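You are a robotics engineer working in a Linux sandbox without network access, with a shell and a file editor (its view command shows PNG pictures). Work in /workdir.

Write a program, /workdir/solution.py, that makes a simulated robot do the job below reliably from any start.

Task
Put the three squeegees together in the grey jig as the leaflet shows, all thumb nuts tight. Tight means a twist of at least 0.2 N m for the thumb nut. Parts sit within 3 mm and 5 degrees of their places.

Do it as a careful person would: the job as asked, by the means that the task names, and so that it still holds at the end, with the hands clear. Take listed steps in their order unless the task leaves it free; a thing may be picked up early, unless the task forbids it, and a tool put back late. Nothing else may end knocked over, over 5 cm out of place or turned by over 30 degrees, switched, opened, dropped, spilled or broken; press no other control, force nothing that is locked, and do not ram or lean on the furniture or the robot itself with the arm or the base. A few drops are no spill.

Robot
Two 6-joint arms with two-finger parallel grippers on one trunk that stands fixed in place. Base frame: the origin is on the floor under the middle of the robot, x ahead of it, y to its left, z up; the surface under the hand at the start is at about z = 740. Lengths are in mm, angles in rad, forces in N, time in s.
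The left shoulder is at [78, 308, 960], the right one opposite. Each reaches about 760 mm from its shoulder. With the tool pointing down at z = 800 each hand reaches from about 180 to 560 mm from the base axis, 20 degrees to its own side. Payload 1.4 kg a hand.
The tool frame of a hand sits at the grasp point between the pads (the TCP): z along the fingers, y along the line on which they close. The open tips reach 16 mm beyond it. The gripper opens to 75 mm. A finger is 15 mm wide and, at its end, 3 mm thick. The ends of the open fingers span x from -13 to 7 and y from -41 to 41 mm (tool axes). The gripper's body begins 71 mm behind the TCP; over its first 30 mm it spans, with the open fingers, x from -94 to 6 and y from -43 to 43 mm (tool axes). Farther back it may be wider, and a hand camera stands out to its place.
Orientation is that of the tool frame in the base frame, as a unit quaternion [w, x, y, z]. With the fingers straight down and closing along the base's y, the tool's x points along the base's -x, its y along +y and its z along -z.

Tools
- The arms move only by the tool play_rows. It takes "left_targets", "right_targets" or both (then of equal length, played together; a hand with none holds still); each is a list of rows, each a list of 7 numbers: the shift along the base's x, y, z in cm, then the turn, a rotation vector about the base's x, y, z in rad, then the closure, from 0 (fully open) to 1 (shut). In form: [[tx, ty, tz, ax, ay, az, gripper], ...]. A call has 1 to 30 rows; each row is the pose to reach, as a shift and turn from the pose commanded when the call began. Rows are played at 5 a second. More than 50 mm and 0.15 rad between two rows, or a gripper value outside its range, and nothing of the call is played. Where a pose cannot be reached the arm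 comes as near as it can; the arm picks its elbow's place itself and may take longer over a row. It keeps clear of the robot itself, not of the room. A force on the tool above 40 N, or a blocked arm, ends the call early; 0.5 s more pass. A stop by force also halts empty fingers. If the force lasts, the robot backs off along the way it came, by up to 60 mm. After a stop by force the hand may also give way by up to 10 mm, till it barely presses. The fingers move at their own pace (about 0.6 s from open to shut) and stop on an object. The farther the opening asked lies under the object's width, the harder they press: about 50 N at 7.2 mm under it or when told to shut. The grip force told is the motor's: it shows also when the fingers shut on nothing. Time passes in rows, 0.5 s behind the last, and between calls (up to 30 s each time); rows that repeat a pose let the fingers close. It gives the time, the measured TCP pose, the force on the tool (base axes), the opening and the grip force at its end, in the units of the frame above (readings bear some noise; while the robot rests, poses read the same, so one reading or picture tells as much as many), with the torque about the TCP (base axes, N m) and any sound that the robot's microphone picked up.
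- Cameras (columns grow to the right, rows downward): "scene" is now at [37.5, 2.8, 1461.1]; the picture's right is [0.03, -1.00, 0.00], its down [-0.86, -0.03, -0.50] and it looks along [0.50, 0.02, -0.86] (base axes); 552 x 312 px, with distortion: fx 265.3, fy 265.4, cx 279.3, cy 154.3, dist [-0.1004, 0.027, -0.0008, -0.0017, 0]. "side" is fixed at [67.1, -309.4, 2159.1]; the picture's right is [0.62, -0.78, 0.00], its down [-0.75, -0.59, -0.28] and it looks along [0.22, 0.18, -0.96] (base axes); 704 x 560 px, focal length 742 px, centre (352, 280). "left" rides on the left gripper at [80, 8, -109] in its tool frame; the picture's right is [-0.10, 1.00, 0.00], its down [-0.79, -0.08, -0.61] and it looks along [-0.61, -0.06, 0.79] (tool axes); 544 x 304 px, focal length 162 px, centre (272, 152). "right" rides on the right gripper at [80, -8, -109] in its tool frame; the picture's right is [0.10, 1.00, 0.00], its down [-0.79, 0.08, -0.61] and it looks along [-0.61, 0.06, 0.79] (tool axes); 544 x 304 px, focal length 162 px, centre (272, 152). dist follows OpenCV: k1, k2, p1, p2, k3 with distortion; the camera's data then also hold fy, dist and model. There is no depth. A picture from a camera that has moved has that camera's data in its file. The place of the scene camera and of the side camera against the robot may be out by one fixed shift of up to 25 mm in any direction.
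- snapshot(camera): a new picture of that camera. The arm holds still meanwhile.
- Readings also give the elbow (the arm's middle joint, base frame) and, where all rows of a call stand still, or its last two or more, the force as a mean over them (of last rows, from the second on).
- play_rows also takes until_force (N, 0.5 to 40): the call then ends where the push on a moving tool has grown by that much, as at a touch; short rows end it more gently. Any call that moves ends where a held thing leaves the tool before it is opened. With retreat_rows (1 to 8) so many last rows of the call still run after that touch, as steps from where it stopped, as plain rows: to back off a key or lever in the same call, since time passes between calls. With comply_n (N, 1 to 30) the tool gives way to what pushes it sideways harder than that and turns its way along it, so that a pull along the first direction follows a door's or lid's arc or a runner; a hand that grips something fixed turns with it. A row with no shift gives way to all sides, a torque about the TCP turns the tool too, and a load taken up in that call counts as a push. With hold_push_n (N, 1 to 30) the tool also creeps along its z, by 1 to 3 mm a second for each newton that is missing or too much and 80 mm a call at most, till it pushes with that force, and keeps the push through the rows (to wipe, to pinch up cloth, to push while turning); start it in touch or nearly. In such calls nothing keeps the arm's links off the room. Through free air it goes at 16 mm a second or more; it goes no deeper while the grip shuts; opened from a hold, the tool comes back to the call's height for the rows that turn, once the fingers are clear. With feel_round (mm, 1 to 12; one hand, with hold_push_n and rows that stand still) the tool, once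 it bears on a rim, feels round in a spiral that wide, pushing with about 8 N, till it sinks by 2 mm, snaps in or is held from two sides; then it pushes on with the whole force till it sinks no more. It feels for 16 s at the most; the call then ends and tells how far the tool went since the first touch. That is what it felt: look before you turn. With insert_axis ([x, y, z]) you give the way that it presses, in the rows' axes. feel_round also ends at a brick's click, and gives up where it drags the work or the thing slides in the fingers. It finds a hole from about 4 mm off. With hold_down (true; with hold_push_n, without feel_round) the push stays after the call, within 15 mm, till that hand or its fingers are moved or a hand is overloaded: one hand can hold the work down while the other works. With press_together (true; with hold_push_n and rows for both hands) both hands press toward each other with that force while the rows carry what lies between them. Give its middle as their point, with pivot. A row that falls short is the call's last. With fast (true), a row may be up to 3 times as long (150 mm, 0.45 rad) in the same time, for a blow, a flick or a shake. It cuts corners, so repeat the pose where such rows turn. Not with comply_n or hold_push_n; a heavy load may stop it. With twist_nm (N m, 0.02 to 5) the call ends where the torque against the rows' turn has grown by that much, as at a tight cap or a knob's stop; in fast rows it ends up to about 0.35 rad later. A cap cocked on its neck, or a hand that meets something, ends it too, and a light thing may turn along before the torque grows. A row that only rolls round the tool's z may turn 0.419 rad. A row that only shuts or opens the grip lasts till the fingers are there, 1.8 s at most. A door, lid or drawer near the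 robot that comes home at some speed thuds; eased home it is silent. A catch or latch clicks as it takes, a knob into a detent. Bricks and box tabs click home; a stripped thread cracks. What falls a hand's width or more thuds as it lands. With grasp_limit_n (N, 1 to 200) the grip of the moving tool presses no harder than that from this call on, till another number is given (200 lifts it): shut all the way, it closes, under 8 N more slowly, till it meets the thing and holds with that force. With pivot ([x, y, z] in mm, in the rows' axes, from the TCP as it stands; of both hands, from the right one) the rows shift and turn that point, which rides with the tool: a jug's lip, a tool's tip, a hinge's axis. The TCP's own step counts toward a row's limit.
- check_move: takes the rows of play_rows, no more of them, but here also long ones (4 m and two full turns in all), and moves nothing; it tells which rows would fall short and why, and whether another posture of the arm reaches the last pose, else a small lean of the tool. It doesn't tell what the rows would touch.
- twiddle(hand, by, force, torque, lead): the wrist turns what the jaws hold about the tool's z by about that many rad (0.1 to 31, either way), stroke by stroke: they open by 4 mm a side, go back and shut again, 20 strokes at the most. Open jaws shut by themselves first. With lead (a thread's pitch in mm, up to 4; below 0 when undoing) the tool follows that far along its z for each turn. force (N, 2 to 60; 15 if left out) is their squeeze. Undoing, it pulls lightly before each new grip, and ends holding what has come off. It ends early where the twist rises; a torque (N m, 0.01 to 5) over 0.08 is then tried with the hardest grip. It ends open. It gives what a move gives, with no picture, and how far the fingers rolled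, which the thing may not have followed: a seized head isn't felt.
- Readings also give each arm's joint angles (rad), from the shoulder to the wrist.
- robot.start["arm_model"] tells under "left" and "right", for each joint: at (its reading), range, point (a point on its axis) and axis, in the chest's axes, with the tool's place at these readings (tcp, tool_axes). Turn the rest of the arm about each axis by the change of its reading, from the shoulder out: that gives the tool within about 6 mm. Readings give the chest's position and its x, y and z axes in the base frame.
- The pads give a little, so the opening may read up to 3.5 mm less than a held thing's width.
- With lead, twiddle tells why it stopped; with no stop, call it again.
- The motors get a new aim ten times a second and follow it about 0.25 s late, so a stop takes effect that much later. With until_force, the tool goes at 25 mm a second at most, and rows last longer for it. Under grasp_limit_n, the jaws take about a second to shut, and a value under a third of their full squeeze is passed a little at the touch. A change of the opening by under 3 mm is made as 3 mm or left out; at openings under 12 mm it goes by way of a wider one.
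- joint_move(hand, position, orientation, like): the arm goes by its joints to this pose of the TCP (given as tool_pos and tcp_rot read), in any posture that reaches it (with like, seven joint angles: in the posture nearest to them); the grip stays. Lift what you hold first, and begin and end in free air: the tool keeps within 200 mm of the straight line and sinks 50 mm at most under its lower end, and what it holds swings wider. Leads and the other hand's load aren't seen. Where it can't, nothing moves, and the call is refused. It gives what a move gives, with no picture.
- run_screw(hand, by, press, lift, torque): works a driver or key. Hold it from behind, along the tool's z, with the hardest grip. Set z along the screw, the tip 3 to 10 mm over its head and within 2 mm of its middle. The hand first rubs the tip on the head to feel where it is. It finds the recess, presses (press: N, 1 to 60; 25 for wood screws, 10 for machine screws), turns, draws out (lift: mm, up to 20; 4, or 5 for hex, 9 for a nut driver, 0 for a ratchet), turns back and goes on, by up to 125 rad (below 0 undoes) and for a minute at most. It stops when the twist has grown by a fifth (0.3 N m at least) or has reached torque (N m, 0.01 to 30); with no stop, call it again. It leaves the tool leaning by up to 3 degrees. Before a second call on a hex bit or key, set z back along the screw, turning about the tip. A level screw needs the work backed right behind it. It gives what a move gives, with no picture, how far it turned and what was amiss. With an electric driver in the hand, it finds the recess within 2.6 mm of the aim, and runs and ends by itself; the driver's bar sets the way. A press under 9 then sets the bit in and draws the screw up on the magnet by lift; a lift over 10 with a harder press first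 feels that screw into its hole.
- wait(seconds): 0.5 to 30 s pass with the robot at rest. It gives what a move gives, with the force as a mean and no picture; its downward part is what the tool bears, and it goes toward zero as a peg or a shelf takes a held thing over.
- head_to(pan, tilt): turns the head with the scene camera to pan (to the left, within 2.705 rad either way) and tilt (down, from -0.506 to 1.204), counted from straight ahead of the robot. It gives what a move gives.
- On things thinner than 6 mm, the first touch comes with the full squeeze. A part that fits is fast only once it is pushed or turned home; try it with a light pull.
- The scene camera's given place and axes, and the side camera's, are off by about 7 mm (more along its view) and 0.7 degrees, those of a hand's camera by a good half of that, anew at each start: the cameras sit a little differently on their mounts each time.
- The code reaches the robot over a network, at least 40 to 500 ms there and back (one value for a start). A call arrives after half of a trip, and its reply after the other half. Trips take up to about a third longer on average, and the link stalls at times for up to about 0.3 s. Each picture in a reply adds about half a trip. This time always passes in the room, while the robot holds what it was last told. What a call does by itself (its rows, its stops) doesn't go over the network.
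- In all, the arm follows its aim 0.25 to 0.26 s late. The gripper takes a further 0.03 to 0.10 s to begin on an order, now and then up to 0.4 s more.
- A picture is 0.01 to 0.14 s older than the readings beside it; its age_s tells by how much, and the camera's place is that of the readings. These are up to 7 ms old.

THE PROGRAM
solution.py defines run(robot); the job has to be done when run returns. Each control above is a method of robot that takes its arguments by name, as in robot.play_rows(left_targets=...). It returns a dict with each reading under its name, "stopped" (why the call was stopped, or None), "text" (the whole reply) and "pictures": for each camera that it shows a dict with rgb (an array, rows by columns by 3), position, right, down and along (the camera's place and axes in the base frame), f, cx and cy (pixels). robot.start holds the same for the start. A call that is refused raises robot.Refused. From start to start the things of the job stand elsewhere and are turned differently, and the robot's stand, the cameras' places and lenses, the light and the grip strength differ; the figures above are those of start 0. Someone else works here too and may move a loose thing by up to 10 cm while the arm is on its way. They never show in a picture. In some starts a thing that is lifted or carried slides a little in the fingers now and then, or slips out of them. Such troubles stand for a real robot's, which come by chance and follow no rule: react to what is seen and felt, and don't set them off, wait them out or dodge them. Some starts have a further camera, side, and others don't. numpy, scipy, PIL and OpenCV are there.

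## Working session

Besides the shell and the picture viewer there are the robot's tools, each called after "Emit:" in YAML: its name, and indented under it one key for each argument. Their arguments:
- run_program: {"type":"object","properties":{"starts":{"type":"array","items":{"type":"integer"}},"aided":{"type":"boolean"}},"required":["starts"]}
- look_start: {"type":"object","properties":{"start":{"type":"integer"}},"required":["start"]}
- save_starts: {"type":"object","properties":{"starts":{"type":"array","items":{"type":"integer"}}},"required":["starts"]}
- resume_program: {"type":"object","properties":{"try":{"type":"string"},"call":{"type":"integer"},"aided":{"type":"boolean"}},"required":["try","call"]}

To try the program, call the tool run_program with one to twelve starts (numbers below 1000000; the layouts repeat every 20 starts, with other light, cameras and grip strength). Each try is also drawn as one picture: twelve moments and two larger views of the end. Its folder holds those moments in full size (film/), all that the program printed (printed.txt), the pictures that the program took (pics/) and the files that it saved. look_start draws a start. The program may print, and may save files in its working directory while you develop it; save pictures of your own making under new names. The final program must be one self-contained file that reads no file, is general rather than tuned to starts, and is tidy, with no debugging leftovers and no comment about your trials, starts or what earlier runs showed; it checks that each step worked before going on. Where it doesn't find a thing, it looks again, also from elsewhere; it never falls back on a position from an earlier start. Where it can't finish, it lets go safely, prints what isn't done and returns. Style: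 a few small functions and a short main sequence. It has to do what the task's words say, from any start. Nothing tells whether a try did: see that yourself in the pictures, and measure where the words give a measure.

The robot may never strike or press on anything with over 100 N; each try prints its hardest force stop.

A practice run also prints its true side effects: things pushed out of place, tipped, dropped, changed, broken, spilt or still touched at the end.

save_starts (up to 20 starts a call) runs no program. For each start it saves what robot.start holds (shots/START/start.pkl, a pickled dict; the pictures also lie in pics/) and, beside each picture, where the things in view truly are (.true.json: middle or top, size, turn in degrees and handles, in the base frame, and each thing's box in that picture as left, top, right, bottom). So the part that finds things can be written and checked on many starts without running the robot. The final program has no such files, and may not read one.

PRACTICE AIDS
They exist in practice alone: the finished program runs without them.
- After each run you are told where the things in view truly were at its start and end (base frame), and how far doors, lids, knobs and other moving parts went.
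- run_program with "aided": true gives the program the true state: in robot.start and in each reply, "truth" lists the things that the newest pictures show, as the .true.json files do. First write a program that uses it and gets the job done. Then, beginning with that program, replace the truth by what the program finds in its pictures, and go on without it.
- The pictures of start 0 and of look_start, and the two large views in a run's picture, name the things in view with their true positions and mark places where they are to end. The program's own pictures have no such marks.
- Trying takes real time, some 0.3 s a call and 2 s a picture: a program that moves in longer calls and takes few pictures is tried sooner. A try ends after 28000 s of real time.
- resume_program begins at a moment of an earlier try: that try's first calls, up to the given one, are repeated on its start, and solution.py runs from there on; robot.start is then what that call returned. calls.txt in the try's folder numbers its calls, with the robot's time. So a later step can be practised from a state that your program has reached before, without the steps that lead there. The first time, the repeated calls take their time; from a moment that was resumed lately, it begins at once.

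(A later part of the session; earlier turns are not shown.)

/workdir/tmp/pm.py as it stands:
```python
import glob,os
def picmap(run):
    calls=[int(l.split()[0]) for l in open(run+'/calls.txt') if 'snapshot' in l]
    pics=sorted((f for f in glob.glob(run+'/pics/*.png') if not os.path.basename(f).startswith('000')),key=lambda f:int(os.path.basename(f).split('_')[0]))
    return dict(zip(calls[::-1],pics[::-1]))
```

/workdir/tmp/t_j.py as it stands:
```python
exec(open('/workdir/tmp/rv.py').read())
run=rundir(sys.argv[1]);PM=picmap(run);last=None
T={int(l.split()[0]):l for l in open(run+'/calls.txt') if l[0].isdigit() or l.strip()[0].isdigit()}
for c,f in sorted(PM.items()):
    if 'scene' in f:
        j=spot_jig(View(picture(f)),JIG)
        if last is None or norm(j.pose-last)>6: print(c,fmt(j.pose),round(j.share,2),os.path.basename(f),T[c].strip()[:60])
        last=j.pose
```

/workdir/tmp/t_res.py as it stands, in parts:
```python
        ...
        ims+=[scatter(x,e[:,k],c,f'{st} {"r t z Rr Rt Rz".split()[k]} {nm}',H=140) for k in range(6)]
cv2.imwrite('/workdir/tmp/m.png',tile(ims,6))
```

View /workdir/runs/051_start903/film.png

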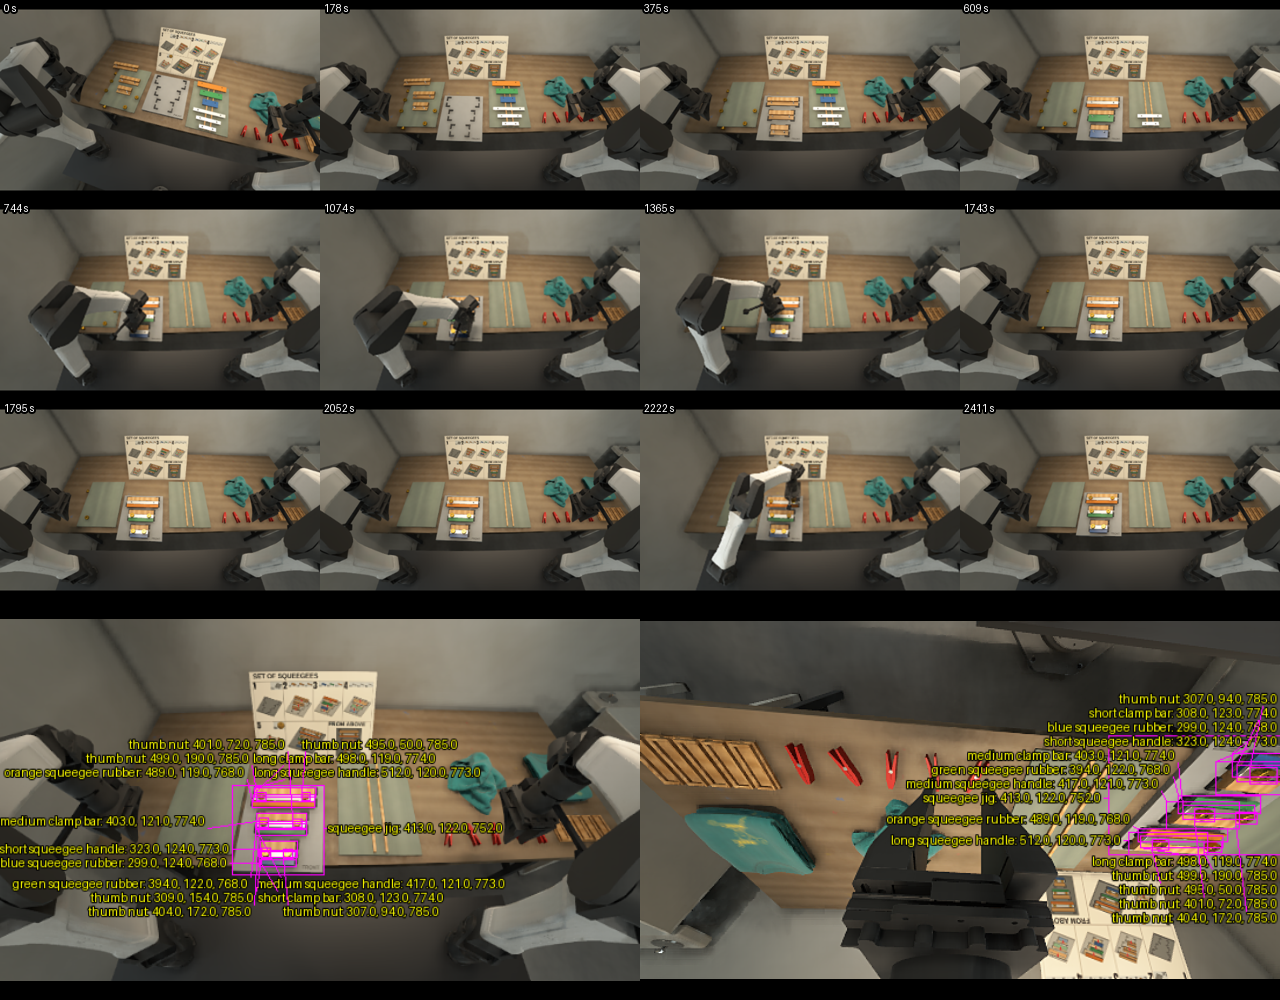

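Emit:
run_program:
  starts: [912,913,914,915,916,917,918,919,929,938,931,925]

```text
start 912: the program ran to its end; ended at 2398 s after 1217 calls; force stops 0; side effects: none; picture: runs/052_start912/film.png
truly, at the start (base frame, mm): squeegee jig middle [450.0, 100.0, 752.0], turned -90.0 degrees; long squeegee handle middle [578.0, 464.0, 766.0], turned -92.0 degrees; orange squeegee rubber middle [598.0, -226.0, 760.0], turned -91.0 degrees; long clamp bar middle [395.0, -223.0, 759.0], turned -91.0 degrees; medium squeegee handle middle [498.0, 395.0, 766.0], turned -90.0 degrees; green squeegee rubber middle [530.0, -225.0, 760.0], turned -91.0 degrees; medium clamp bar middle [345.0, -222.0, 759.0], turned -91.0 degrees; short squeegee handle middle [411.0, 395.0, 766.0], turned -90.0 degrees; blue squeegee rubber middle [462.0, -224.0, 760.0], turned -91.0 degrees; short clamp bar middle [295.0, -221.0, 759.0], turned -91.0 degrees; thumb nut middle [356.0, 506.0, 757.0], turned 118.0 degrees; thumb nut middle [260.0, 303.0, 753.0], turned 87.0 degrees; thumb nut middle [344.0, 365.0, 757.0], turned 27.0 degrees; thumb nut middle [287.0, 349.0, 757.0], turned -62.0 degrees; thumb nut middle [481.0, 513.0, 757.0], turned -71.0 degrees; thumb nut middle [571.0, 250.0, 753.0], turned 1.0 degrees
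truly, at the end (base frame, mm): squeegee jig middle [424.0, 100.0, 752.0], turned -91.0 degrees; long squeegee handle middle [524.0, 98.0, 773.0], turned -91.0 degrees; orange squeegee rubber middle [500.0, 98.0, 768.0], turned -91.0 degrees; long clamp bar middle [509.0, 99.0, 774.0], turned -91.0 degrees; medium squeegee handle middle [429.0, 100.0, 773.0], turned -91.0 degrees; green squeegee rubber middle [405.0, 101.0, 768.0], turned -91.0 degrees; medium clamp bar middle [414.0, 99.0, 774.0], turned -91.0 degrees; short squeegee handle middle [334.0, 102.0, 773.0], turned -92.0 degrees; blue squeegee rubber middle [310.0, 101.0, 768.0], turned -92.0 degrees; short clamp bar middle [320.0, 101.0, 774.0], turned -92.0 degrees; thumb nut middle [413.0, 50.0, 785.0], turned 27.0 degrees; thumb nut middle [508.0, 29.0, 785.0], turned -177.0 degrees; thumb nut middle [318.0, 72.0, 785.0], turned -58.0 degrees; thumb nut middle [320.0, 132.0, 785.0], turned -128.0 degrees; thumb nut middle [415.0, 150.0, 785.0], turned -139.0 degrees; thumb nut middle [511.0, 169.0, 785.0], turned -56.0 degrees
The three squeegees are together, with all nuts tight.

start 913: the program ran to its end; ended at 2810 s after 1368 calls; force stops 0; side effects: none; picture: runs/052_start913/film.png
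truly, at the start (base frame, mm): squeegee jig middle [500.0, 0.0, 752.0], turned -90.0 degrees; long squeegee handle middle [630.0, 311.0, 766.0], turned -86.0 degrees; orange squeegee rubber middle [637.0, -319.0, 760.0], turned -93.0 degrees; long clamp bar middle [434.0, -308.0, 759.0], turned -93.0 degrees; medium squeegee handle middle [543.0, 305.0, 766.0], turned -86.0 degrees; green squeegee rubber middle [569.0, -315.0, 760.0], turned -93.0 degrees; medium clamp bar middle [384.0, -306.0, 759.0], turned -93.0 degrees; short squeegee handle middle [445.0, 335.0, 766.0], turned 171.0 degrees; blue squeegee rubber middle [501.0, -312.0, 760.0], turned -93.0 degrees; short clamp bar middle [334.0, -303.0, 759.0], turned -93.0 degrees; thumb nut middle [447.0, 444.0, 753.0], turned 4.0 degrees; thumb nut middle [454.0, 263.0, 757.0], turned -2.0 degrees; thumb nut middle [378.0, 401.0, 757.0], turned 109.0 degrees; thumb nut middle [434.0, 206.0, 757.0], turned -89.0 degrees; thumb nut middle [558.0, 187.0, 757.0], turned -62.0 degrees; thumb nut middle [360.0, 183.0, 757.0], turned 103.0 degrees
truly, at the end (base frame, mm): squeegee jig middle [478.0, 7.0, 752.0], turned -85.0 degrees; long squeegee handle middle [577.0, 16.0, 773.0], turned -85.0 degrees; orange squeegee rubber middle [553.0, 14.0, 768.0], turned -85.0 degrees; long clamp bar middle [562.0, 14.0, 774.0], turned -85.0 degrees; medium squeegee handle middle [482.0, 8.0, 773.0], turned -85.0 degrees; green squeegee rubber middle [459.0, 5.0, 768.0], turned -85.0 degrees; medium clamp bar middle [468.0, 6.0, 774.0], turned -85.0 degrees; short squeegee handle middle [388.0, -1.0, 773.0], turned -85.0 degrees; blue squeegee rubber middle [365.0, -4.0, 768.0], turned -85.0 degrees; short clamp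 bar middle [374.0, -3.0, 774.0], turned -85.0 degrees; thumb nut middle [556.0, 85.0, 785.0], turned -61.0 degrees; thumb nut middle [472.0, -43.0, 785.0], turned -85.0 degrees; thumb nut middle [376.0, -32.0, 785.0], turned 20.0 degrees; thumb nut middle [568.0, -55.0, 785.0], turned -37.0 degrees; thumb nut middle [371.0, 27.0, 785.0], turned -128.0 degrees; thumb nut middle [463.0, 56.0, 785.0], turned 85.0 degrees
The three squeegees are together, with all nuts tight.

start 914: the program ran to its end; ended at 2715 s after 1592 calls; force stops 0; side effects: none; picture: runs/052_start914/film.png
truly, at the start (base frame, mm): squeegee jig middle [500.0, 0.0, 752.0], turned -90.0 degrees; long squeegee handle middle [629.0, 294.0, 766.0], turned -90.0 degrees; orange squeegee rubber middle [641.0, -311.0, 760.0], turned -85.0 degrees; long clamp bar middle [438.0, -328.0, 759.0], turned -85.0 degrees; medium squeegee handle middle [542.0, 294.0, 766.0], turned -90.0 degrees; green squeegee rubber middle [573.0, -316.0, 760.0], turned -85.0 degrees; medium clamp bar middle [389.0, -332.0, 759.0], turned -85.0 degrees; short squeegee handle middle [455.0, 295.0, 766.0], turned -90.0 degrees; blue squeegee rubber middle [505.0, -322.0, 760.0], turned -85.0 degrees; short clamp bar middle [339.0, -337.0, 759.0], turned -85.0 degrees; thumb nut middle [306.0, 280.0, 753.0], turned 90.0 degrees; thumb nut middle [484.0, 184.0, 757.0], turned 116.0 degrees; thumb nut middle [528.0, 406.0, 757.0], turned -26.0 degrees; thumb nut middle [432.0, 412.0, 757.0], turned -46.0 degrees; thumb nut middle [398.0, 284.0, 757.0], turned -170.0 degrees; thumb nut middle [309.0, 212.0, 750.0], turned 0.0 degrees
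truly, at the end (base frame, mm): squeegee jig middle [406.0, -1.0, 751.0], turned -90.0 degrees; long squeegee handle middle [505.0, 0.0, 773.0], turned -90.0 degrees; orange squeegee rubber middle [481.0, -1.0, 768.0], turned -90.0 degrees; long clamp bar middle [490.0, -1.0, 774.0], turned 91.0 degrees; medium squeegee handle middle [411.0, -1.0, 772.0], turned -90.0 degrees; green squeegee rubber middle [388.0, -2.0, 767.0], turned -90.0 degrees; medium clamp bar middle [397.0, -1.0, 773.0], turned 90.0 degrees; short squeegee handle middle [316.0, -1.0, 771.0], turned -90.0 degrees; blue squeegee rubber middle [292.0, -2.0, 766.0], turned -89.0 degrees; short clamp bar middle [301.0, -1.0, 773.0], turned 91.0 degrees; thumb nut middle [301.0, -31.0, 783.0], turned -102.0 degrees; thumb nut middle [490.0, -70.0, 785.0], turned 66.0 degrees; thumb nut middle [490.0, 70.0, 785.0], turned 13.0 degrees; thumb nut middle [301.0, 29.0, 783.0], turned -133.0 degrees; thumb nut middle [396.0, -51.0, 784.0], turned 165.0 degrees; thumb nut middle [396.0, 49.0, 784.0], turned 6.0 degrees
Giving up: stopped in row 6 (left hand): the held thing left the tool; the commanded pose is now the measured one
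Not done: return jig

start 915: the program ran to its end; ended at 2324 s after 1269 calls; force stops 0; side effects: none; picture: runs/052_start915/film.png
truly, at the start (base frame, mm): squeegee jig middle [500.0, 0.0, 752.0], turned -90.0 degrees; long squeegee handle middle [636.0, 373.0, 766.0], turned -103.0 degrees; orange squeegee rubber middle [629.0, -309.0, 760.0], turned -91.0 degrees; long clamp bar middle [426.0, -307.0, 759.0], turned -91.0 degrees; medium squeegee handle middle [534.0, 291.0, 766.0], turned -94.0 degrees; green squeegee rubber middle [561.0, -308.0, 760.0], turned -91.0 degrees; medium clamp bar middle [376.0, -306.0, 759.0], turned -91.0 degrees; short squeegee handle middle [447.0, 297.0, 766.0], turned -94.0 degrees; blue squeegee rubber middle [493.0, -307.0, 760.0], turned -91.0 degrees; short clamp bar middle [326.0, -306.0, 759.0], turned -91.0 degrees; thumb nut middle [446.0, 377.0, 757.0], turned -164.0 degrees; thumb nut middle [346.0, 416.0, 757.0], turned -84.0 degrees; thumb nut middle [312.0, 214.0, 757.0], turned 20.0 degrees; thumb nut middle [645.0, 180.0, 757.0], turned 141.0 degrees; thumb nut middle [379.0, 168.0, 752.0], turned -33.0 degrees; thumb nut middle [595.0, 148.0, 753.0], turned -5.0 degrees
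truly, at the end (base frame, mm): squeegee jig middle [471.0, 4.0, 752.0], turned -90.0 degrees; long squeegee handle middle [570.0, 5.0, 773.0], turned -90.0 degrees; orange squeegee rubber middle [547.0, 4.0, 768.0], turned -90.0 degrees; long clamp bar middle [556.0, 5.0, 774.0], turned 90.0 degrees; medium squeegee handle middle [475.0, 4.0, 773.0], turned -90.0 degrees; green squeegee rubber middle [452.0, 4.0, 768.0], turned -90.0 degrees; medium clamp bar middle [461.0, 3.0, 774.0], turned 90.0 degrees; short squeegee handle middle [381.0, 4.0, 773.0], turned -90.0 degrees; blue squeegee rubber middle [357.0, 4.0, 768.0], turned -90.0 degrees; short clamp bar middle [366.0, 3.0, 774.0], turned 90.0 degrees; thumb nut middle [460.0, -46.0, 785.0], turned 91.0 degrees; thumb nut middle [365.0, -26.0, 785.0], turned -173.0 degrees; thumb nut middle [366.0, 34.0, 785.0], turned -24.0 degrees; thumb nut middle [555.0, 75.0, 785.0], turned 116.0 degrees; thumb nut middle [460.0, 54.0, 785.0], turned 157.0 degrees; thumb nut middle [556.0, -65.0, 785.0], turned -136.0 degrees
The three squeegees are together, with all nuts tight.

start 916: the program ran to its end; ended at 2975 s after 1602 calls; force stops 0; side effects: none; picture: runs/052_start916/film.png
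truly, at the start (base frame, mm): squeegee jig middle [500.0, -50.0, 752.0], turned -90.0 degrees; long squeegee handle middle [632.0, 258.0, 766.0], turned -90.0 degrees; orange squeegee rubber middle [638.0, -353.0, 760.0], turned -90.0 degrees; long clamp bar middle [435.0, -352.0, 759.0], turned -90.0 degrees; medium squeegee handle middle [548.0, 359.0, 766.0], turned 86.0 degrees; green squeegee rubber middle [570.0, -353.0, 760.0], turned -90.0 degrees; medium clamp bar middle [385.0, -352.0, 759.0], turned -90.0 degrees; short squeegee handle middle [458.0, 259.0, 766.0], turned -90.0 degrees; blue squeegee rubber middle [502.0, -352.0, 760.0], turned -90.0 degrees; short clamp bar middle [335.0, -351.0, 759.0], turned -90.0 degrees; thumb nut middle [439.0, 383.0, 757.0], turned 177.0 degrees; thumb nut middle [311.0, 335.0, 750.0], turned 136.0 degrees; thumb nut middle [414.0, 142.0, 757.0], turned 73.0 degrees; thumb nut middle [365.0, 289.0, 757.0], turned 125.0 degrees; thumb nut middle [491.0, 152.0, 757.0], turned 40.0 degrees; thumb nut middle [388.0, 236.0, 757.0], turned 172.0 degrees
truly, at the end (base frame, mm): squeegee jig middle [468.0, -61.0, 752.0], turned -94.0 degrees; long squeegee handle middle [568.0, -68.0, 773.0], turned -94.0 degrees; orange squeegee rubber middle [544.0, -66.0, 768.0], turned -94.0 degrees; long clamp bar middle [553.0, -66.0, 774.0], turned 86.0 degrees; medium squeegee handle middle [462.0, -20.0, 779.0], turned -67.0 degrees; green squeegee rubber middle [440.0, -28.0, 775.0], turned -68.0 degrees; medium clamp bar middle [449.0, -25.0, 781.0], turned 113.0 degrees; short squeegee handle middle [378.0, -55.0, 773.0], turned -94.0 degrees; blue squeegee rubber middle [355.0, -53.0, 768.0], turned -94.0 degrees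; short clamp bar middle [364.0, -53.0, 774.0], turned 86.0 degrees; thumb nut middle [361.0, -84.0, 785.0], turned 63.0 degrees; thumb nut middle [366.0, -24.0, 785.0], turned 38.0 degrees; thumb nut middle [429.0, 19.0, 795.0], turned 49.0 degrees; thumb nut middle [454.0, -117.0, 764.0], turned 123.0 degrees; thumb nut middle [491.0, 152.0, 757.0], turned 40.0 degrees; thumb nut middle [429.0, -97.0, 769.0], turned 179.0 degrees
Giving up: the medium squeegee's right nut is not in the fingers
Not done: tighten medium squeegee's right nut
Not done: place long squeegee's left nut
Not done: tighten long squeegee's left nut
Not done: place long squeegee's right nut
Not done: tighten long squeegee's right nut

start 917: the program ran to its end; ended at 2364 s after 1228 calls; force stops 0; side effects: none; picture: runs/052_start917/film.png
truly, at the start (base frame, mm): squeegee jig middle [500.0, 0.0, 752.0], turned -90.0 degrees; long squeegee handle middle [665.0, 333.0, 766.0], turned 127.0 degrees; orange squeegee rubber middle [651.0, -297.0, 760.0], turned -88.0 degrees; long clamp bar middle [448.0, -303.0, 759.0], turned -88.0 degrees; medium squeegee handle middle [536.0, 290.0, 766.0], turned -89.0 degrees; green squeegee rubber middle [583.0, -299.0, 760.0], turned -88.0 degrees; medium clamp bar middle [398.0, -305.0, 759.0], turned -88.0 degrees; short squeegee handle middle [449.0, 289.0, 766.0], turned -89.0 degrees; blue squeegee rubber middle [515.0, -301.0, 760.0], turned -88.0 degrees; short clamp bar middle [348.0, -307.0, 759.0], turned -88.0 degrees; thumb nut middle [382.0, 302.0, 757.0], turned 94.0 degrees; thumb nut middle [325.0, 260.0, 757.0], turned 50.0 degrees; thumb nut middle [365.0, 425.0, 753.0], turned 4.0 degrees; thumb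 nut middle [380.0, 212.0, 757.0], turned 171.0 degrees; thumb nut middle [476.0, 170.0, 757.0], turned -73.0 degrees; thumb nut middle [337.0, 163.0, 757.0], turned 86.0 degrees
truly, at the end (base frame, mm): squeegee jig middle [473.0, 2.0, 752.0], turned -90.0 degrees; long squeegee handle middle [572.0, 1.0, 773.0], turned -90.0 degrees; orange squeegee rubber middle [549.0, 1.0, 768.0], turned -90.0 degrees; long clamp bar middle [558.0, 1.0, 774.0], turned -90.0 degrees; medium squeegee handle middle [477.0, 2.0, 773.0], turned -91.0 degrees; green squeegee rubber middle [453.0, 2.0, 768.0], turned -90.0 degrees; medium clamp bar middle [462.0, 1.0, 774.0], turned -91.0 degrees; short squeegee handle middle [383.0, 3.0, 773.0], turned -91.0 degrees; blue squeegee rubber middle [359.0, 3.0, 768.0], turned -91.0 degrees; short clamp bar middle [367.0, 3.0, 774.0], turned -92.0 degrees; thumb nut middle [463.0, 52.0, 785.0], turned 53.0 degrees; thumb nut middle [558.0, 71.0, 785.0], turned -37.0 degrees; thumb nut middle [557.0, -69.0, 785.0], turned 96.0 degrees; thumb nut middle [462.0, -48.0, 785.0], turned 84.0 degrees; thumb nut middle [367.0, -26.0, 785.0], turned -121.0 degrees; thumb nut middle [368.0, 33.0, 785.0], turned 38.0 degrees
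The three squeegees are together, with all nuts tight.

start 918: the program ran to its end; ended at 2756 s after 1940 calls; force stops 0; side effects: none; picture: runs/052_start918/film.png
truly, at the start (base frame, mm): squeegee jig middle [450.0, -50.0, 752.0], turned -90.0 degrees; long squeegee handle middle [639.0, 297.0, 763.0], turned 93.0 degrees; orange squeegee rubber middle [584.0, -338.0, 760.0], turned -93.0 degrees; long clamp bar middle [382.0, -327.0, 759.0], turned -93.0 degrees; medium squeegee handle middle [498.0, 245.0, 766.0], turned -90.0 degrees; green squeegee rubber middle [516.0, -334.0, 760.0], turned -93.0 degrees; medium clamp bar middle [332.0, -324.0, 759.0], turned -93.0 degrees; short squeegee handle middle [411.0, 245.0, 766.0], turned -90.0 degrees; blue squeegee rubber middle [448.0, -331.0, 760.0], turned -93.0 degrees; short clamp bar middle [282.0, -322.0, 759.0], turned -93.0 degrees; thumb nut middle [477.0, 356.0, 757.0], turned -171.0 degrees; thumb nut middle [430.0, 328.0, 757.0], turned 71.0 degrees; thumb nut middle [266.0, 202.0, 752.0], turned 149.0 degrees; thumb nut middle [376.0, 361.0, 757.0], turned -8.0 degrees; thumb nut middle [297.0, 315.0, 757.0], turned -172.0 degrees; thumb nut middle [314.0, 390.0, 753.0], turned 180.0 degrees
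truly, at the end (base frame, mm): squeegee jig middle [422.0, -51.0, 752.0], turned -90.0 degrees; long squeegee handle middle [522.0, -51.0, 773.0], turned -90.0 degrees; orange squeegee rubber middle [498.0, -51.0, 768.0], turned -90.0 degrees; long clamp bar middle [506.0, -51.0, 774.0], turned 90.0 degrees; medium squeegee handle middle [426.0, -51.0, 773.0], turned -90.0 degrees; green squeegee rubber middle [403.0, -51.0, 768.0], turned -90.0 degrees; medium clamp bar middle [411.0, -51.0, 774.0], turned 90.0 degrees; short squeegee handle middle [332.0, -51.0, 774.0], turned -90.0 degrees; blue squeegee rubber middle [296.0, -59.0, 769.0], turned -62.0 degrees; short clamp bar middle [318.0, -51.0, 781.0], turned 92.0 degrees; thumb nut middle [383.0, 291.0, 757.0], turned 91.0 degrees; thumb nut middle [430.0, 328.0, 757.0], turned 71.0 degrees; thumb nut middle [266.0, 202.0, 752.0], turned 151.0 degrees; thumb nut middle [318.0, -20.0, 786.0], turned -1.0 degrees; thumb nut middle [297.0, 315.0, 757.0], turned -172.0 degrees; thumb nut middle [314.0, 390.0, 753.0], turned 180.0 degrees
Giving up: the short squeegee's right nut does not go into its place
Not done: place short squeegee's right nut
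Not done: tighten short squeegee's right nut
Not done: place medium squeegee's left nut
Not done: tighten medium squeegee's left nut
Not done: place medium squeegee's right nut
Not done: tighten medium squeegee's right nut
Not done: place long squeegee's left nut
Not done: tighten long squeegee's left nut
Not done: place long squeegee's right nut
Not done: tighten long squeegee's right nut

start 919: the program ran to its end; ended at 2233 s after 1214 calls; force stops 0; side effects: none; picture: runs/052_start919/film.png
truly, at the start (base frame, mm): squeegee jig middle [450.0, -50.0, 752.0], turned -90.0 degrees; long squeegee handle middle [578.0, 252.0, 766.0], turned -87.0 degrees; orange squeegee rubber middle [596.0, -339.0, 760.0], turned -87.0 degrees; long clamp bar middle [393.0, -350.0, 759.0], turned -87.0 degrees; medium squeegee handle middle [492.0, 248.0, 766.0], turned -87.0 degrees; green squeegee rubber middle [528.0, -343.0, 760.0], turned -87.0 degrees; medium clamp bar middle [343.0, -353.0, 759.0], turned -87.0 degrees; short squeegee handle middle [405.0, 244.0, 766.0], turned -87.0 degrees; blue squeegee rubber middle [460.0, -346.0, 760.0], turned -87.0 degrees; short clamp bar middle [293.0, -355.0, 759.0], turned -87.0 degrees; thumb nut middle [405.0, 384.0, 748.0], turned 94.0 degrees; thumb nut middle [473.0, 356.0, 757.0], turned -19.0 degrees; thumb nut middle [278.0, 127.0, 757.0], turned 11.0 degrees; thumb nut middle [417.0, 134.0, 757.0], turned 164.0 degrees; thumb nut middle [488.0, 143.0, 757.0], turned 14.0 degrees; thumb nut middle [247.0, 230.0, 753.0], turned 96.0 degrees
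truly, at the end (base frame, mm): squeegee jig middle [421.0, -53.0, 752.0], turned -90.0 degrees; long squeegee handle middle [521.0, -54.0, 773.0], turned -91.0 degrees; orange squeegee rubber middle [497.0, -54.0, 768.0], turned -91.0 degrees; long clamp bar middle [506.0, -54.0, 774.0], turned 89.0 degrees; medium squeegee handle middle [426.0, -53.0, 773.0], turned -91.0 degrees; green squeegee rubber middle [402.0, -53.0, 768.0], turned -91.0 degrees; medium clamp bar middle [411.0, -54.0, 774.0], turned 89.0 degrees; short squeegee handle middle [331.0, -52.0, 773.0], turned -91.0 degrees; blue squeegee rubber middle [307.0, -51.0, 768.0], turned -92.0 degrees; short clamp bar middle [316.0, -51.0, 774.0], turned 88.0 degrees; thumb nut middle [317.0, -21.0, 785.0], turned 6.0 degrees; thumb nut middle [412.0, -3.0, 785.0], turned -108.0 degrees; thumb nut middle [316.0, -81.0, 785.0], turned -19.0 degrees; thumb nut middle [507.0, 16.0, 785.0], turned -155.0 degrees; thumb nut middle [505.0, -124.0, 785.0], turned -33.0 degrees; thumb nut middle [411.0, -103.0, 785.0], turned -90.0 degrees
The three squeegees are together, with all nuts tight.

start 929: the program ran to its end; ended at 2625 s after 1192 calls; force stops 0; side effects: none; picture: runs/052_start929/film.png
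truly, at the start (base frame, mm): squeegee jig middle [400.0, 0.0, 752.0], turned -90.0 degrees; long squeegee handle middle [548.0, 328.0, 766.0], turned -87.0 degrees; orange squeegee rubber middle [544.0, -301.0, 760.0], turned -90.0 degrees; long clamp bar middle [341.0, -301.0, 759.0], turned -90.0 degrees; medium squeegee handle middle [448.0, 299.0, 766.0], turned -87.0 degrees; green squeegee rubber middle [476.0, -301.0, 760.0], turned -90.0 degrees; medium clamp bar middle [291.0, -301.0, 759.0], turned -90.0 degrees; short squeegee handle middle [361.0, 294.0, 766.0], turned -87.0 degrees; blue squeegee rubber middle [408.0, -301.0, 760.0], turned -90.0 degrees; short clamp bar middle [241.0, -301.0, 759.0], turned -90.0 degrees; thumb nut middle [308.0, 209.0, 757.0], turned -73.0 degrees; thumb nut middle [209.0, 402.0, 751.0], turned -26.0 degrees; thumb nut middle [407.0, 432.0, 750.0], turned 36.0 degrees; thumb nut middle [389.0, 209.0, 757.0], turned -154.0 degrees; thumb nut middle [209.0, 330.0, 753.0], turned -86.0 degrees; thumb nut middle [221.0, 216.0, 752.0], turned -24.0 degrees
truly, at the end (base frame, mm): squeegee jig middle [380.0, -4.0, 752.0], turned -91.0 degrees; long squeegee handle middle [479.0, -5.0, 773.0], turned -92.0 degrees; orange squeegee rubber middle [456.0, -4.0, 768.0], turned -92.0 degrees; long clamp bar middle [465.0, -4.0, 774.0], turned 88.0 degrees; medium squeegee handle middle [385.0, -3.0, 773.0], turned -92.0 degrees; green squeegee rubber middle [361.0, -3.0, 768.0], turned -92.0 degrees; medium clamp bar middle [370.0, -3.0, 774.0], turned 89.0 degrees; short squeegee handle middle [289.0, -1.0, 773.0], turned -92.0 degrees; blue squeegee rubber middle [266.0, -1.0, 768.0], turned -92.0 degrees; short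 clamp bar middle [275.0, -2.0, 774.0], turned 88.0 degrees; thumb nut middle [274.0, -31.0, 785.0], turned -146.0 degrees; thumb nut middle [275.0, 29.0, 785.0], turned -32.0 degrees; thumb nut middle [466.0, 65.0, 785.0], turned -38.0 degrees; thumb nut middle [371.0, 47.0, 785.0], turned 177.0 degrees; thumb nut middle [368.0, -53.0, 785.0], turned 5.0 degrees; thumb nut middle [463.0, -75.0, 785.0], turned 86.0 degrees
The three squeegees are together, with all nuts tight.

start 938: the program ran to its end; ended at 2215 s after 1251 calls; force stops 0; side effects: none; picture: runs/052_start938/film.png
truly, at the start (base frame, mm): squeegee jig middle [450.0, -50.0, 752.0], turned -90.0 degrees; long squeegee handle middle [639.0, 297.0, 763.0], turned 93.0 degrees; orange squeegee rubber middle [584.0, -338.0, 760.0], turned -93.0 degrees; long clamp bar middle [382.0, -327.0, 759.0], turned -93.0 degrees; medium squeegee handle middle [498.0, 245.0, 766.0], turned -90.0 degrees; green squeegee rubber middle [516.0, -334.0, 760.0], turned -93.0 degrees; medium clamp bar middle [332.0, -324.0, 759.0], turned -93.0 degrees; short squeegee handle middle [411.0, 245.0, 766.0], turned -90.0 degrees; blue squeegee rubber middle [448.0, -331.0, 760.0], turned -93.0 degrees; short clamp bar middle [282.0, -322.0, 759.0], turned -93.0 degrees; thumb nut middle [477.0, 356.0, 757.0], turned -171.0 degrees; thumb nut middle [430.0, 328.0, 757.0], turned 71.0 degrees; thumb nut middle [266.0, 202.0, 752.0], turned 149.0 degrees; thumb nut middle [376.0, 361.0, 757.0], turned -8.0 degrees; thumb nut middle [297.0, 315.0, 757.0], turned -172.0 degrees; thumb nut middle [314.0, 390.0, 753.0], turned 180.0 degrees
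truly, at the end (base frame, mm): squeegee jig middle [423.0, -51.0, 752.0], turned -89.0 degrees; long squeegee handle middle [523.0, -49.0, 773.0], turned -90.0 degrees; orange squeegee rubber middle [500.0, -50.0, 768.0], turned -90.0 degrees; long clamp bar middle [509.0, -49.0, 774.0], turned 90.0 degrees; medium squeegee handle middle [428.0, -50.0, 773.0], turned -90.0 degrees; green squeegee rubber middle [405.0, -51.0, 768.0], turned -90.0 degrees; medium clamp bar middle [414.0, -51.0, 774.0], turned 90.0 degrees; short squeegee handle middle [333.0, -51.0, 773.0], turned -90.0 degrees; blue squeegee rubber middle [310.0, -51.0, 768.0], turned -90.0 degrees; short clamp bar middle [319.0, -51.0, 774.0], turned 90.0 degrees; thumb nut middle [413.0, 0.0, 785.0], turned 124.0 degrees; thumb nut middle [413.0, -100.0, 785.0], turned 1.0 degrees; thumb nut middle [509.0, -120.0, 785.0], turned -84.0 degrees; thumb nut middle [318.0, -81.0, 785.0], turned -121.0 degrees; thumb nut middle [318.0, -21.0, 785.0], turned 119.0 degrees; thumb nut middle [508.0, 20.0, 785.0], turned 157.0 degrees
The three squeegees are together, with all nuts tight.

start 931: the program ran to its end; ended at 2109 s after 1199 calls; force stops 0; side effects: none; picture: runs/052_start931/film.png
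truly, at the start (base frame, mm): squeegee jig middle [500.0, 100.0, 752.0], turned -90.0 degrees; long squeegee handle middle [671.0, 477.0, 766.0], turned 100.0 degrees; orange squeegee rubber middle [639.0, -196.0, 760.0], turned -90.0 degrees; long clamp bar middle [436.0, -195.0, 759.0], turned -90.0 degrees; medium squeegee handle middle [539.0, 405.0, 766.0], turned -92.0 degrees; green squeegee rubber middle [571.0, -196.0, 760.0], turned -90.0 degrees; medium clamp bar middle [386.0, -194.0, 759.0], turned -90.0 degrees; short squeegee handle middle [367.0, 392.0, 766.0], turned -106.0 degrees; blue squeegee rubber middle [503.0, -195.0, 760.0], turned -90.0 degrees; short clamp bar middle [336.0, -194.0, 759.0], turned -90.0 degrees; thumb nut middle [448.0, 260.0, 748.0], turned 17.0 degrees; thumb nut middle [371.0, 520.0, 757.0], turned 94.0 degrees; thumb nut middle [512.0, 267.0, 753.0], turned 177.0 degrees; thumb nut middle [438.0, 518.0, 757.0], turned -96.0 degrees; thumb nut middle [331.0, 289.0, 757.0], turned 62.0 degrees; thumb nut middle [607.0, 319.0, 757.0], turned -91.0 degrees
truly, at the end (base frame, mm): squeegee jig middle [470.0, 104.0, 752.0], turned -89.0 degrees; long squeegee handle middle [569.0, 106.0, 773.0], turned -89.0 degrees; orange squeegee rubber middle [546.0, 106.0, 768.0], turned -89.0 degrees; long clamp bar middle [555.0, 106.0, 774.0], turned -89.0 degrees; medium squeegee handle middle [474.0, 104.0, 773.0], turned -89.0 degrees; green squeegee rubber middle [451.0, 103.0, 768.0], turned -89.0 degrees; medium clamp bar middle [460.0, 103.0, 774.0], turned -89.0 degrees; short squeegee handle middle [380.0, 102.0, 773.0], turned -89.0 degrees; blue squeegee rubber middle [355.0, 102.0, 768.0], turned -89.0 degrees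; short clamp bar middle [364.0, 101.0, 774.0], turned -89.0 degrees; thumb nut middle [460.0, 54.0, 785.0], turned -30.0 degrees; thumb nut middle [364.0, 132.0, 785.0], turned 15.0 degrees; thumb nut middle [555.0, 36.0, 785.0], turned -94.0 degrees; thumb nut middle [458.0, 154.0, 785.0], turned -176.0 degrees; thumb nut middle [365.0, 72.0, 785.0], turned -7.0 degrees; thumb nut middle [553.0, 176.0, 785.0], turned 163.0 degrees
The three squeegees are together, with all nuts tight.

start 925: the program ran to its end; ended at 2587 s after 1271 calls; force stops 0; side effects: none; picture: runs/052_start925/film.png
truly, at the start (base frame, mm): squeegee jig middle [456.0, 110.0, 752.0], turned 92.0 degrees; long squeegee handle middle [638.0, 404.0, 766.0], turned -89.0 degrees; orange squeegee rubber middle [630.0, -183.0, 760.0], turned -90.0 degrees; long clamp bar middle [427.0, -184.0, 759.0], turned -90.0 degrees; medium squeegee handle middle [551.0, 402.0, 766.0], turned -89.0 degrees; green squeegee rubber middle [562.0, -183.0, 760.0], turned -90.0 degrees; medium clamp bar middle [377.0, -184.0, 759.0], turned -90.0 degrees; short squeegee handle middle [414.0, 418.0, 766.0], turned 89.0 degrees; blue squeegee rubber middle [494.0, -184.0, 760.0], turned -90.0 degrees; short clamp bar middle [327.0, -184.0, 759.0], turned -90.0 degrees; thumb nut middle [486.0, 308.0, 757.0], turned 151.0 degrees; thumb nut middle [567.0, 520.0, 757.0], turned -57.0 degrees; thumb nut middle [349.0, 358.0, 757.0], turned 26.0 degrees; thumb nut middle [342.0, 512.0, 757.0], turned -114.0 degrees; thumb nut middle [328.0, 458.0, 757.0], turned 17.0 degrees; thumb nut middle [444.0, 539.0, 753.0], turned 179.0 degrees
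truly, at the end (base frame, mm): squeegee jig middle [431.0, 102.0, 752.0], turned 78.0 degrees; long squeegee handle middle [332.0, 122.0, 773.0], turned 78.0 degrees; orange squeegee rubber middle [355.0, 117.0, 768.0], turned 78.0 degrees; long clamp bar middle [346.0, 119.0, 774.0], turned -102.0 degrees; medium squeegee handle middle [425.0, 104.0, 773.0], turned 78.0 degrees; green squeegee rubber middle [448.0, 98.0, 768.0], turned 79.0 degrees; medium clamp bar middle [439.0, 100.0, 774.0], turned -102.0 degrees; short squeegee handle middle [518.0, 85.0, 773.0], turned 78.0 degrees; blue squeegee rubber middle [541.0, 80.0, 768.0], turned 79.0 degrees; short clamp bar middle [533.0, 82.0, 774.0], turned -102.0 degrees; thumb nut middle [333.0, 51.0, 785.0], turned 74.0 degrees; thumb nut middle [430.0, 52.0, 785.0], turned -153.0 degrees; thumb nut middle [450.0, 150.0, 785.0], turned -50.0 degrees; thumb nut middle [539.0, 111.0, 785.0], turned 165.0 degrees; thumb nut middle [527.0, 53.0, 785.0], turned -37.0 degrees; thumb nut middle [361.0, 188.0, 785.0], turned 78.0 degrees
The three squeegees are together, with all nuts tight.
```

```bash
cd /workdir; ls runs/052_start914 runs/052_start916 runs/052_start918; ls runs/052_start914/pics | wc -l; cd tmp; python3 t_j.py 052_start914; tail -150 ../runs/052_start914/calls.txt | awk '{printf "%s:%s:%s ", $1,$2,substr($4,1,4)}'
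```

```text
runs/052_start914:
calls.txt
film
film.png
pics
printed.txt
solution.py

runs/052_start916:
calls.txt
film
film.png
pics
printed.txt
solution.py

runs/052_start918:
calls.txt
film
film.png
pics
printed.txt
solution.py
604
3 (511.1 5.0 740.0 y-89.9 t0.0 -0.1) 0.99 003_scene.png 3 4.6 s snapshot
113 (387.5 1.4 740.0 y-92.3 t0.1 -0.0) 0.99 132_scene.png 113 123.7 s snapshot
1304 (415.3 4.9 740.0 y-89.9 t0.0 -0.0) 0.7 1366_scene.png 1304 2300.2 s snapshot
1443:2500.2:snap 1444:2503.3:play 1445:2504.7:play 1446:2505.4:play 1447:2506.4:play 1448:2507.4:play 1449:2508.4:play 1450:2509.5:play 1451:2511.0:play 1452:2512.0:play 1453:2516.6:play 1454:2517.8:play 1455:2518.9:head 1456:2518.9:snap 1457:2524.6:play 1458:2525.8:play 1459:2525.9:snap 1460:2527.4:play 1461:2528.1:play 1462:2528.9:play 1463:2529.0:snap 1464:2530.5:play 1465:2531.3:play 1466:2531.3:snap 1467:2534.4:play 1468:2535.8:play 1469:2536.6:play 1470:2537.6:play 1471:2538.5:play 1472:2539.5:play 1473:2540.7:play 1474:2541.9:play 1475:2543.6:play 1476:2544.8:play 1477:2545.8:play 1478:2550.4:play 1479:2551.8:play 1480:2552.8:head 1481:2552.9:snap 1482:2558.5:play 1483:2559.7:play 1484:2559.8:snap 1485:2561.2:play 1486:2562.0:play 1487:2562.1:snap 1488:2565.1:play 1489:2566.4:play 1490:2567.2:play 1491:2568.0:play 1492:2569.0:play 1493:2569.9:play 1494:2571.1:play 1495:2572.3:play 1496:2574.3:play 1497:2576.1:play 1498:2577.5:play 1499:2582.1:play 1500:2583.3:play 1501:2584.4:head 1502:2584.4:snap 1503:2590.2:play 1504:2591.3:play 1505:2591.4:snap 1506:2592.9:play 1507:2593.7:play 1508:2593.7:snap 1509:2595.2:play 1510:2595.2:snap 1511:2596.7:play 1512:2597.5:play 1513:2599.8:play 1514:2601.2:play 1515:2602.0:play 1516:2602.8:play 1517:2603.8:play 1518:2604.8:play 1519:2606.0:play 1520:2607.2:play 1521:2609.2:play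 1522:2610.3:play 1523:2611.7:play 1524:2616.3:play 1525:2617.5:play 1526:2618.6:head 1527:2618.6:snap 1528:2624.3:play 1529:2625.5:play 1530:2625.6:snap 1531:2627.0:play 1532:2627.7:play 1533:2627.8:snap 1534:2630.8:play 1535:2632.2:play 1536:2633.0:play 1537:2634.0:play 1538:2635.0:play 1539:2636.0:play 1540:2637.2:play 1541:2638.3:play 1542:2640.3:play 1543:2641.7:play 1544:2643.1:play 1545:2647.7:play 1546:2648.9:play 1547:2650.0:head 1548:2650.0:snap 1549:2655.7:play 1550:2656.8:play 1551:2656.9:snap 1552:2658.4:play 1553:2659.2:play 1554:2659.2:snap 1555:2660.7:play 1556:2661.4:play 1557:2661.5:snap 1558:2663.0:play 1559:2663.7:play 1560:2666.1:play 1561:2667.5:play 1562:2668.3:play 1563:2669.1:play 1564:2670.0:play 1565:2671.0:play 1566:2672.2:play 1567:2673.4:play 1568:2675.3:play 1569:2676.5:play 1570:2677.9:play 1571:2682.7:play 1572:2683.8:play 1573:2684.9:head 1574:2685.0:snap 1575:2690.8:play 1576:2691.9:play 1577:2692.0:snap 1578:2693.4:play 1579:2693.5:snap 1580:2696.5:play 1581:2697.9:play 1582:2698.7:play 1583:2699.5:play 1584:2700.5:play 1585:2701.5:play 1586:2702.7:play 1587:2703.9:play 1588:2705.8:play 1589:2707.8:play 1590:2709.2:play 1591:2713.9:play 1592:2715.0:play 
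```

View /workdir/runs/052_start914/film.png

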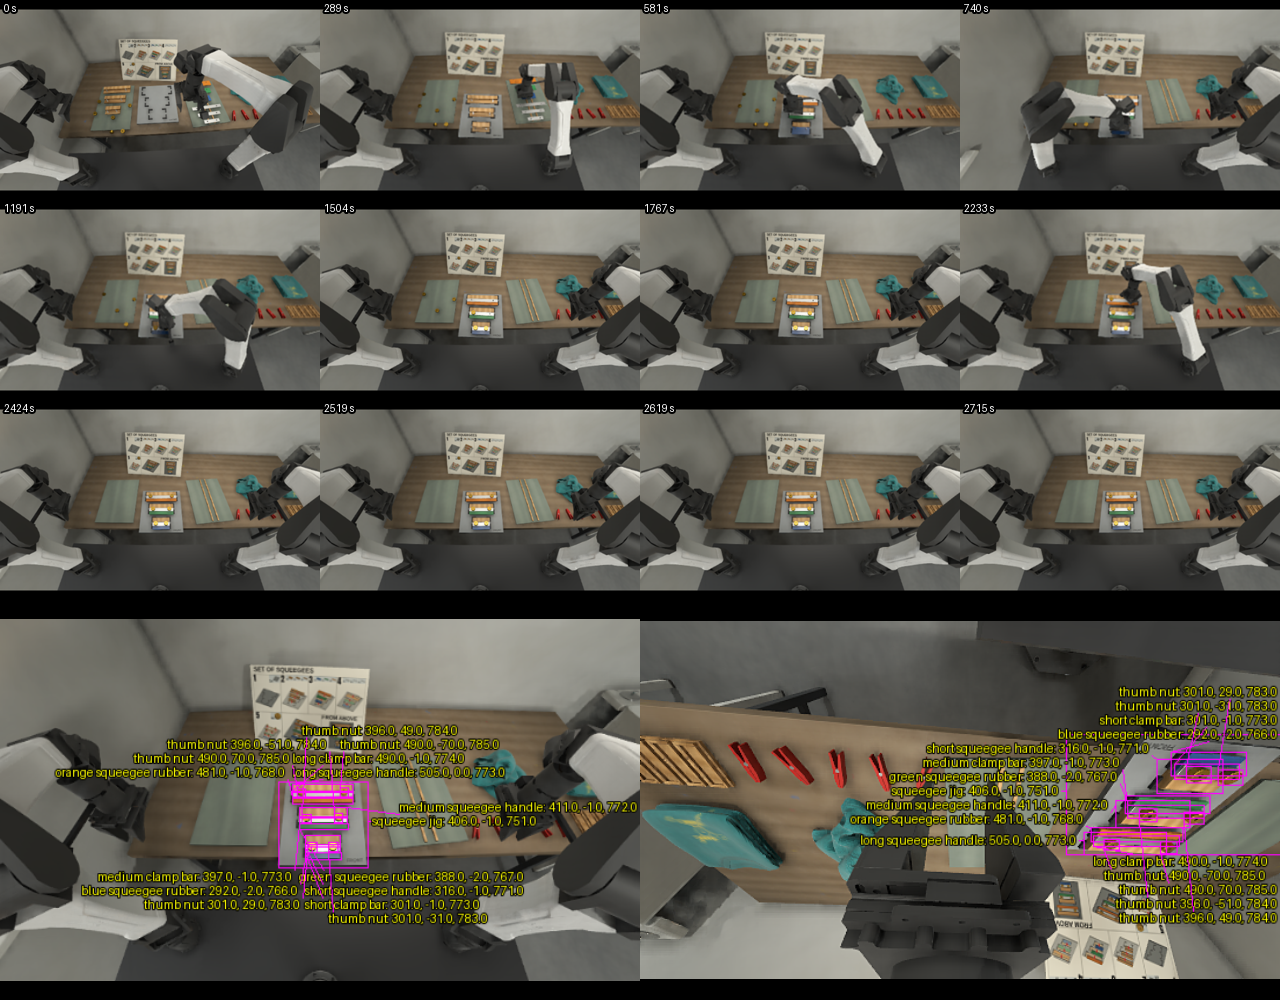

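View /workdir/runs/052_start916/film.png

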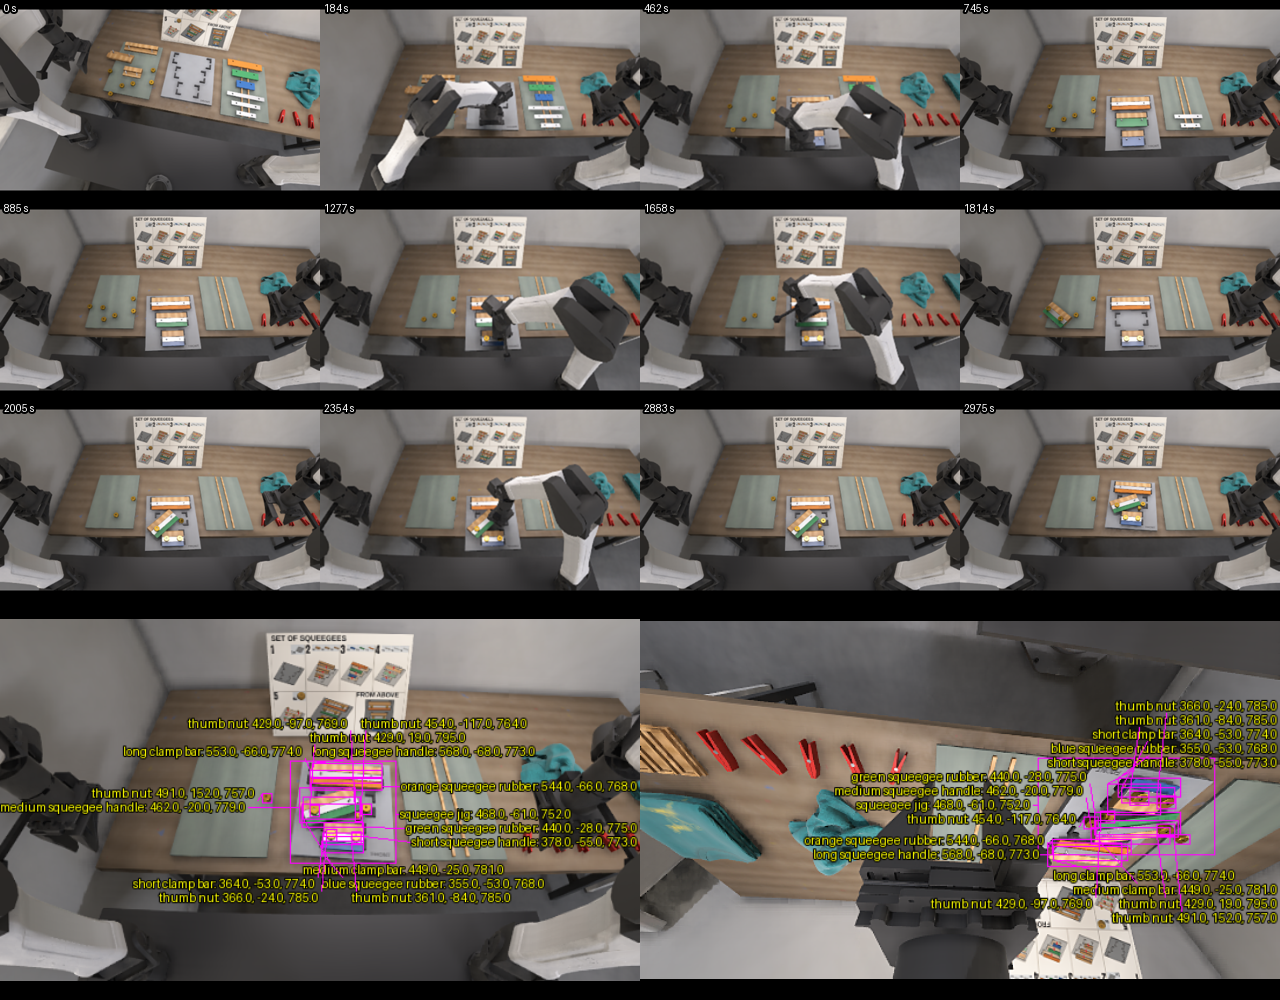

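```bash
cd /workdir/tmp && cat > ps.py <<'E'
# ps.py run lo-hi [cam=] [k=] [c=] [crop=] [step=]: montage of raw pictures
import sys,glob,cv2,numpy as np,os
from pm import picmap
run=glob.glob('/workdir/runs/'+sys.argv[1]+'*')[0];PM=picmap(run);A=sys.argv[2:]
opt=dict(a.split('=') for a in A if '=' in a);calls=set()
for a in A:
    if '=' not in a: lo,hi=(a.split('-')*2)[:2];calls|=set(range(int(lo),int(hi)+1))
k=float(opt.get('k',1));cols=int(opt.get('c',5));x0,y0,x1,y1=map(int,opt.get('crop','150,50,400,250').split(','))
sel=[(c,f) for c,f in sorted(PM.items()) if c in calls and (opt['cam'] in f if 'cam' in opt else 'scene' not in f)][::int(opt.get('step',1))]
out=[]
for c,f in sel[:int(opt.get('max',30))]:
    im=cv2.resize(cv2.imread(f)[y0:y1,x0:x1],None,fx=k,fy=k,interpolation=cv2.INTER_CUBIC);cv2.putText(im,'%d %s'%(c,f.split('_')[-1][0]),(3,14),0,.45,(0,255,255),1);out.append(im)
while len(out)%cols: out.append(out[0]*0)
cv2.imwrite('/workdir/tmp/m.png',np.vstack([np.hstack(out[r:r+cols]) for r in range(0,len(out),cols)]));print(len(sel))
E
python3 - <<'E'
from pm import picmap
for r in ('916','918'):
    run='/workdir/runs/052_start'+r;PM=picmap(run);T={int(l.split()[0]):l.split()[1] for l in open(run+'/calls.txt')}
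    print(r,' '.join('%d@%s'%(c,T[c].split('.')[0]) for c,f in sorted(PM.items()) if 'scene' in f and 'scene' not in PM.get(c-2,'')))
E
```

```text
916 4@6 37@48 72@93 92@122 97@133 127@172 154@209 173@238 204@282 234@329 241@344 258@371 285@412 329@472 362@515 395@566 427@611 460@655 487@697 516@742 546@787 577@831 586@849 602@884 709@1147 818@1412 933@1682 1044@1813 1076@1870 1115@1930 1148@1987 1155@2005 1172@2040 1200@2087 1216@2120 1539@2883 1553@2904 1563@2922 1602@2975
918 3@3 36@47 71@97 100@138 129@180 157@222 164@237 192@273 223@321 263@377 289@416 321@459 348@499 379@545 406@588 505@701 659@1040 769@1180 872@1318 981@1458 1087@1597 1104@1629 1212@1773 1230@1807 1345@1951 1458@2101 1571@2248 1578@2265 1595@2305 1699@2438 1807@2576 1913@2717 1940@2756
```

```bash
cd /workdir/tmp && python3 ps.py 052_start916 934-1043 c=6 k=1.2 crop=185,70,365,220; awk '$1>=933 && $1<=1044 {printf "%s:%s ", $1,substr($4,1,1)}' ../runs/052_start916/calls.txt | tr ' ' '\n' | grep -c s
```

```text
20
23
```

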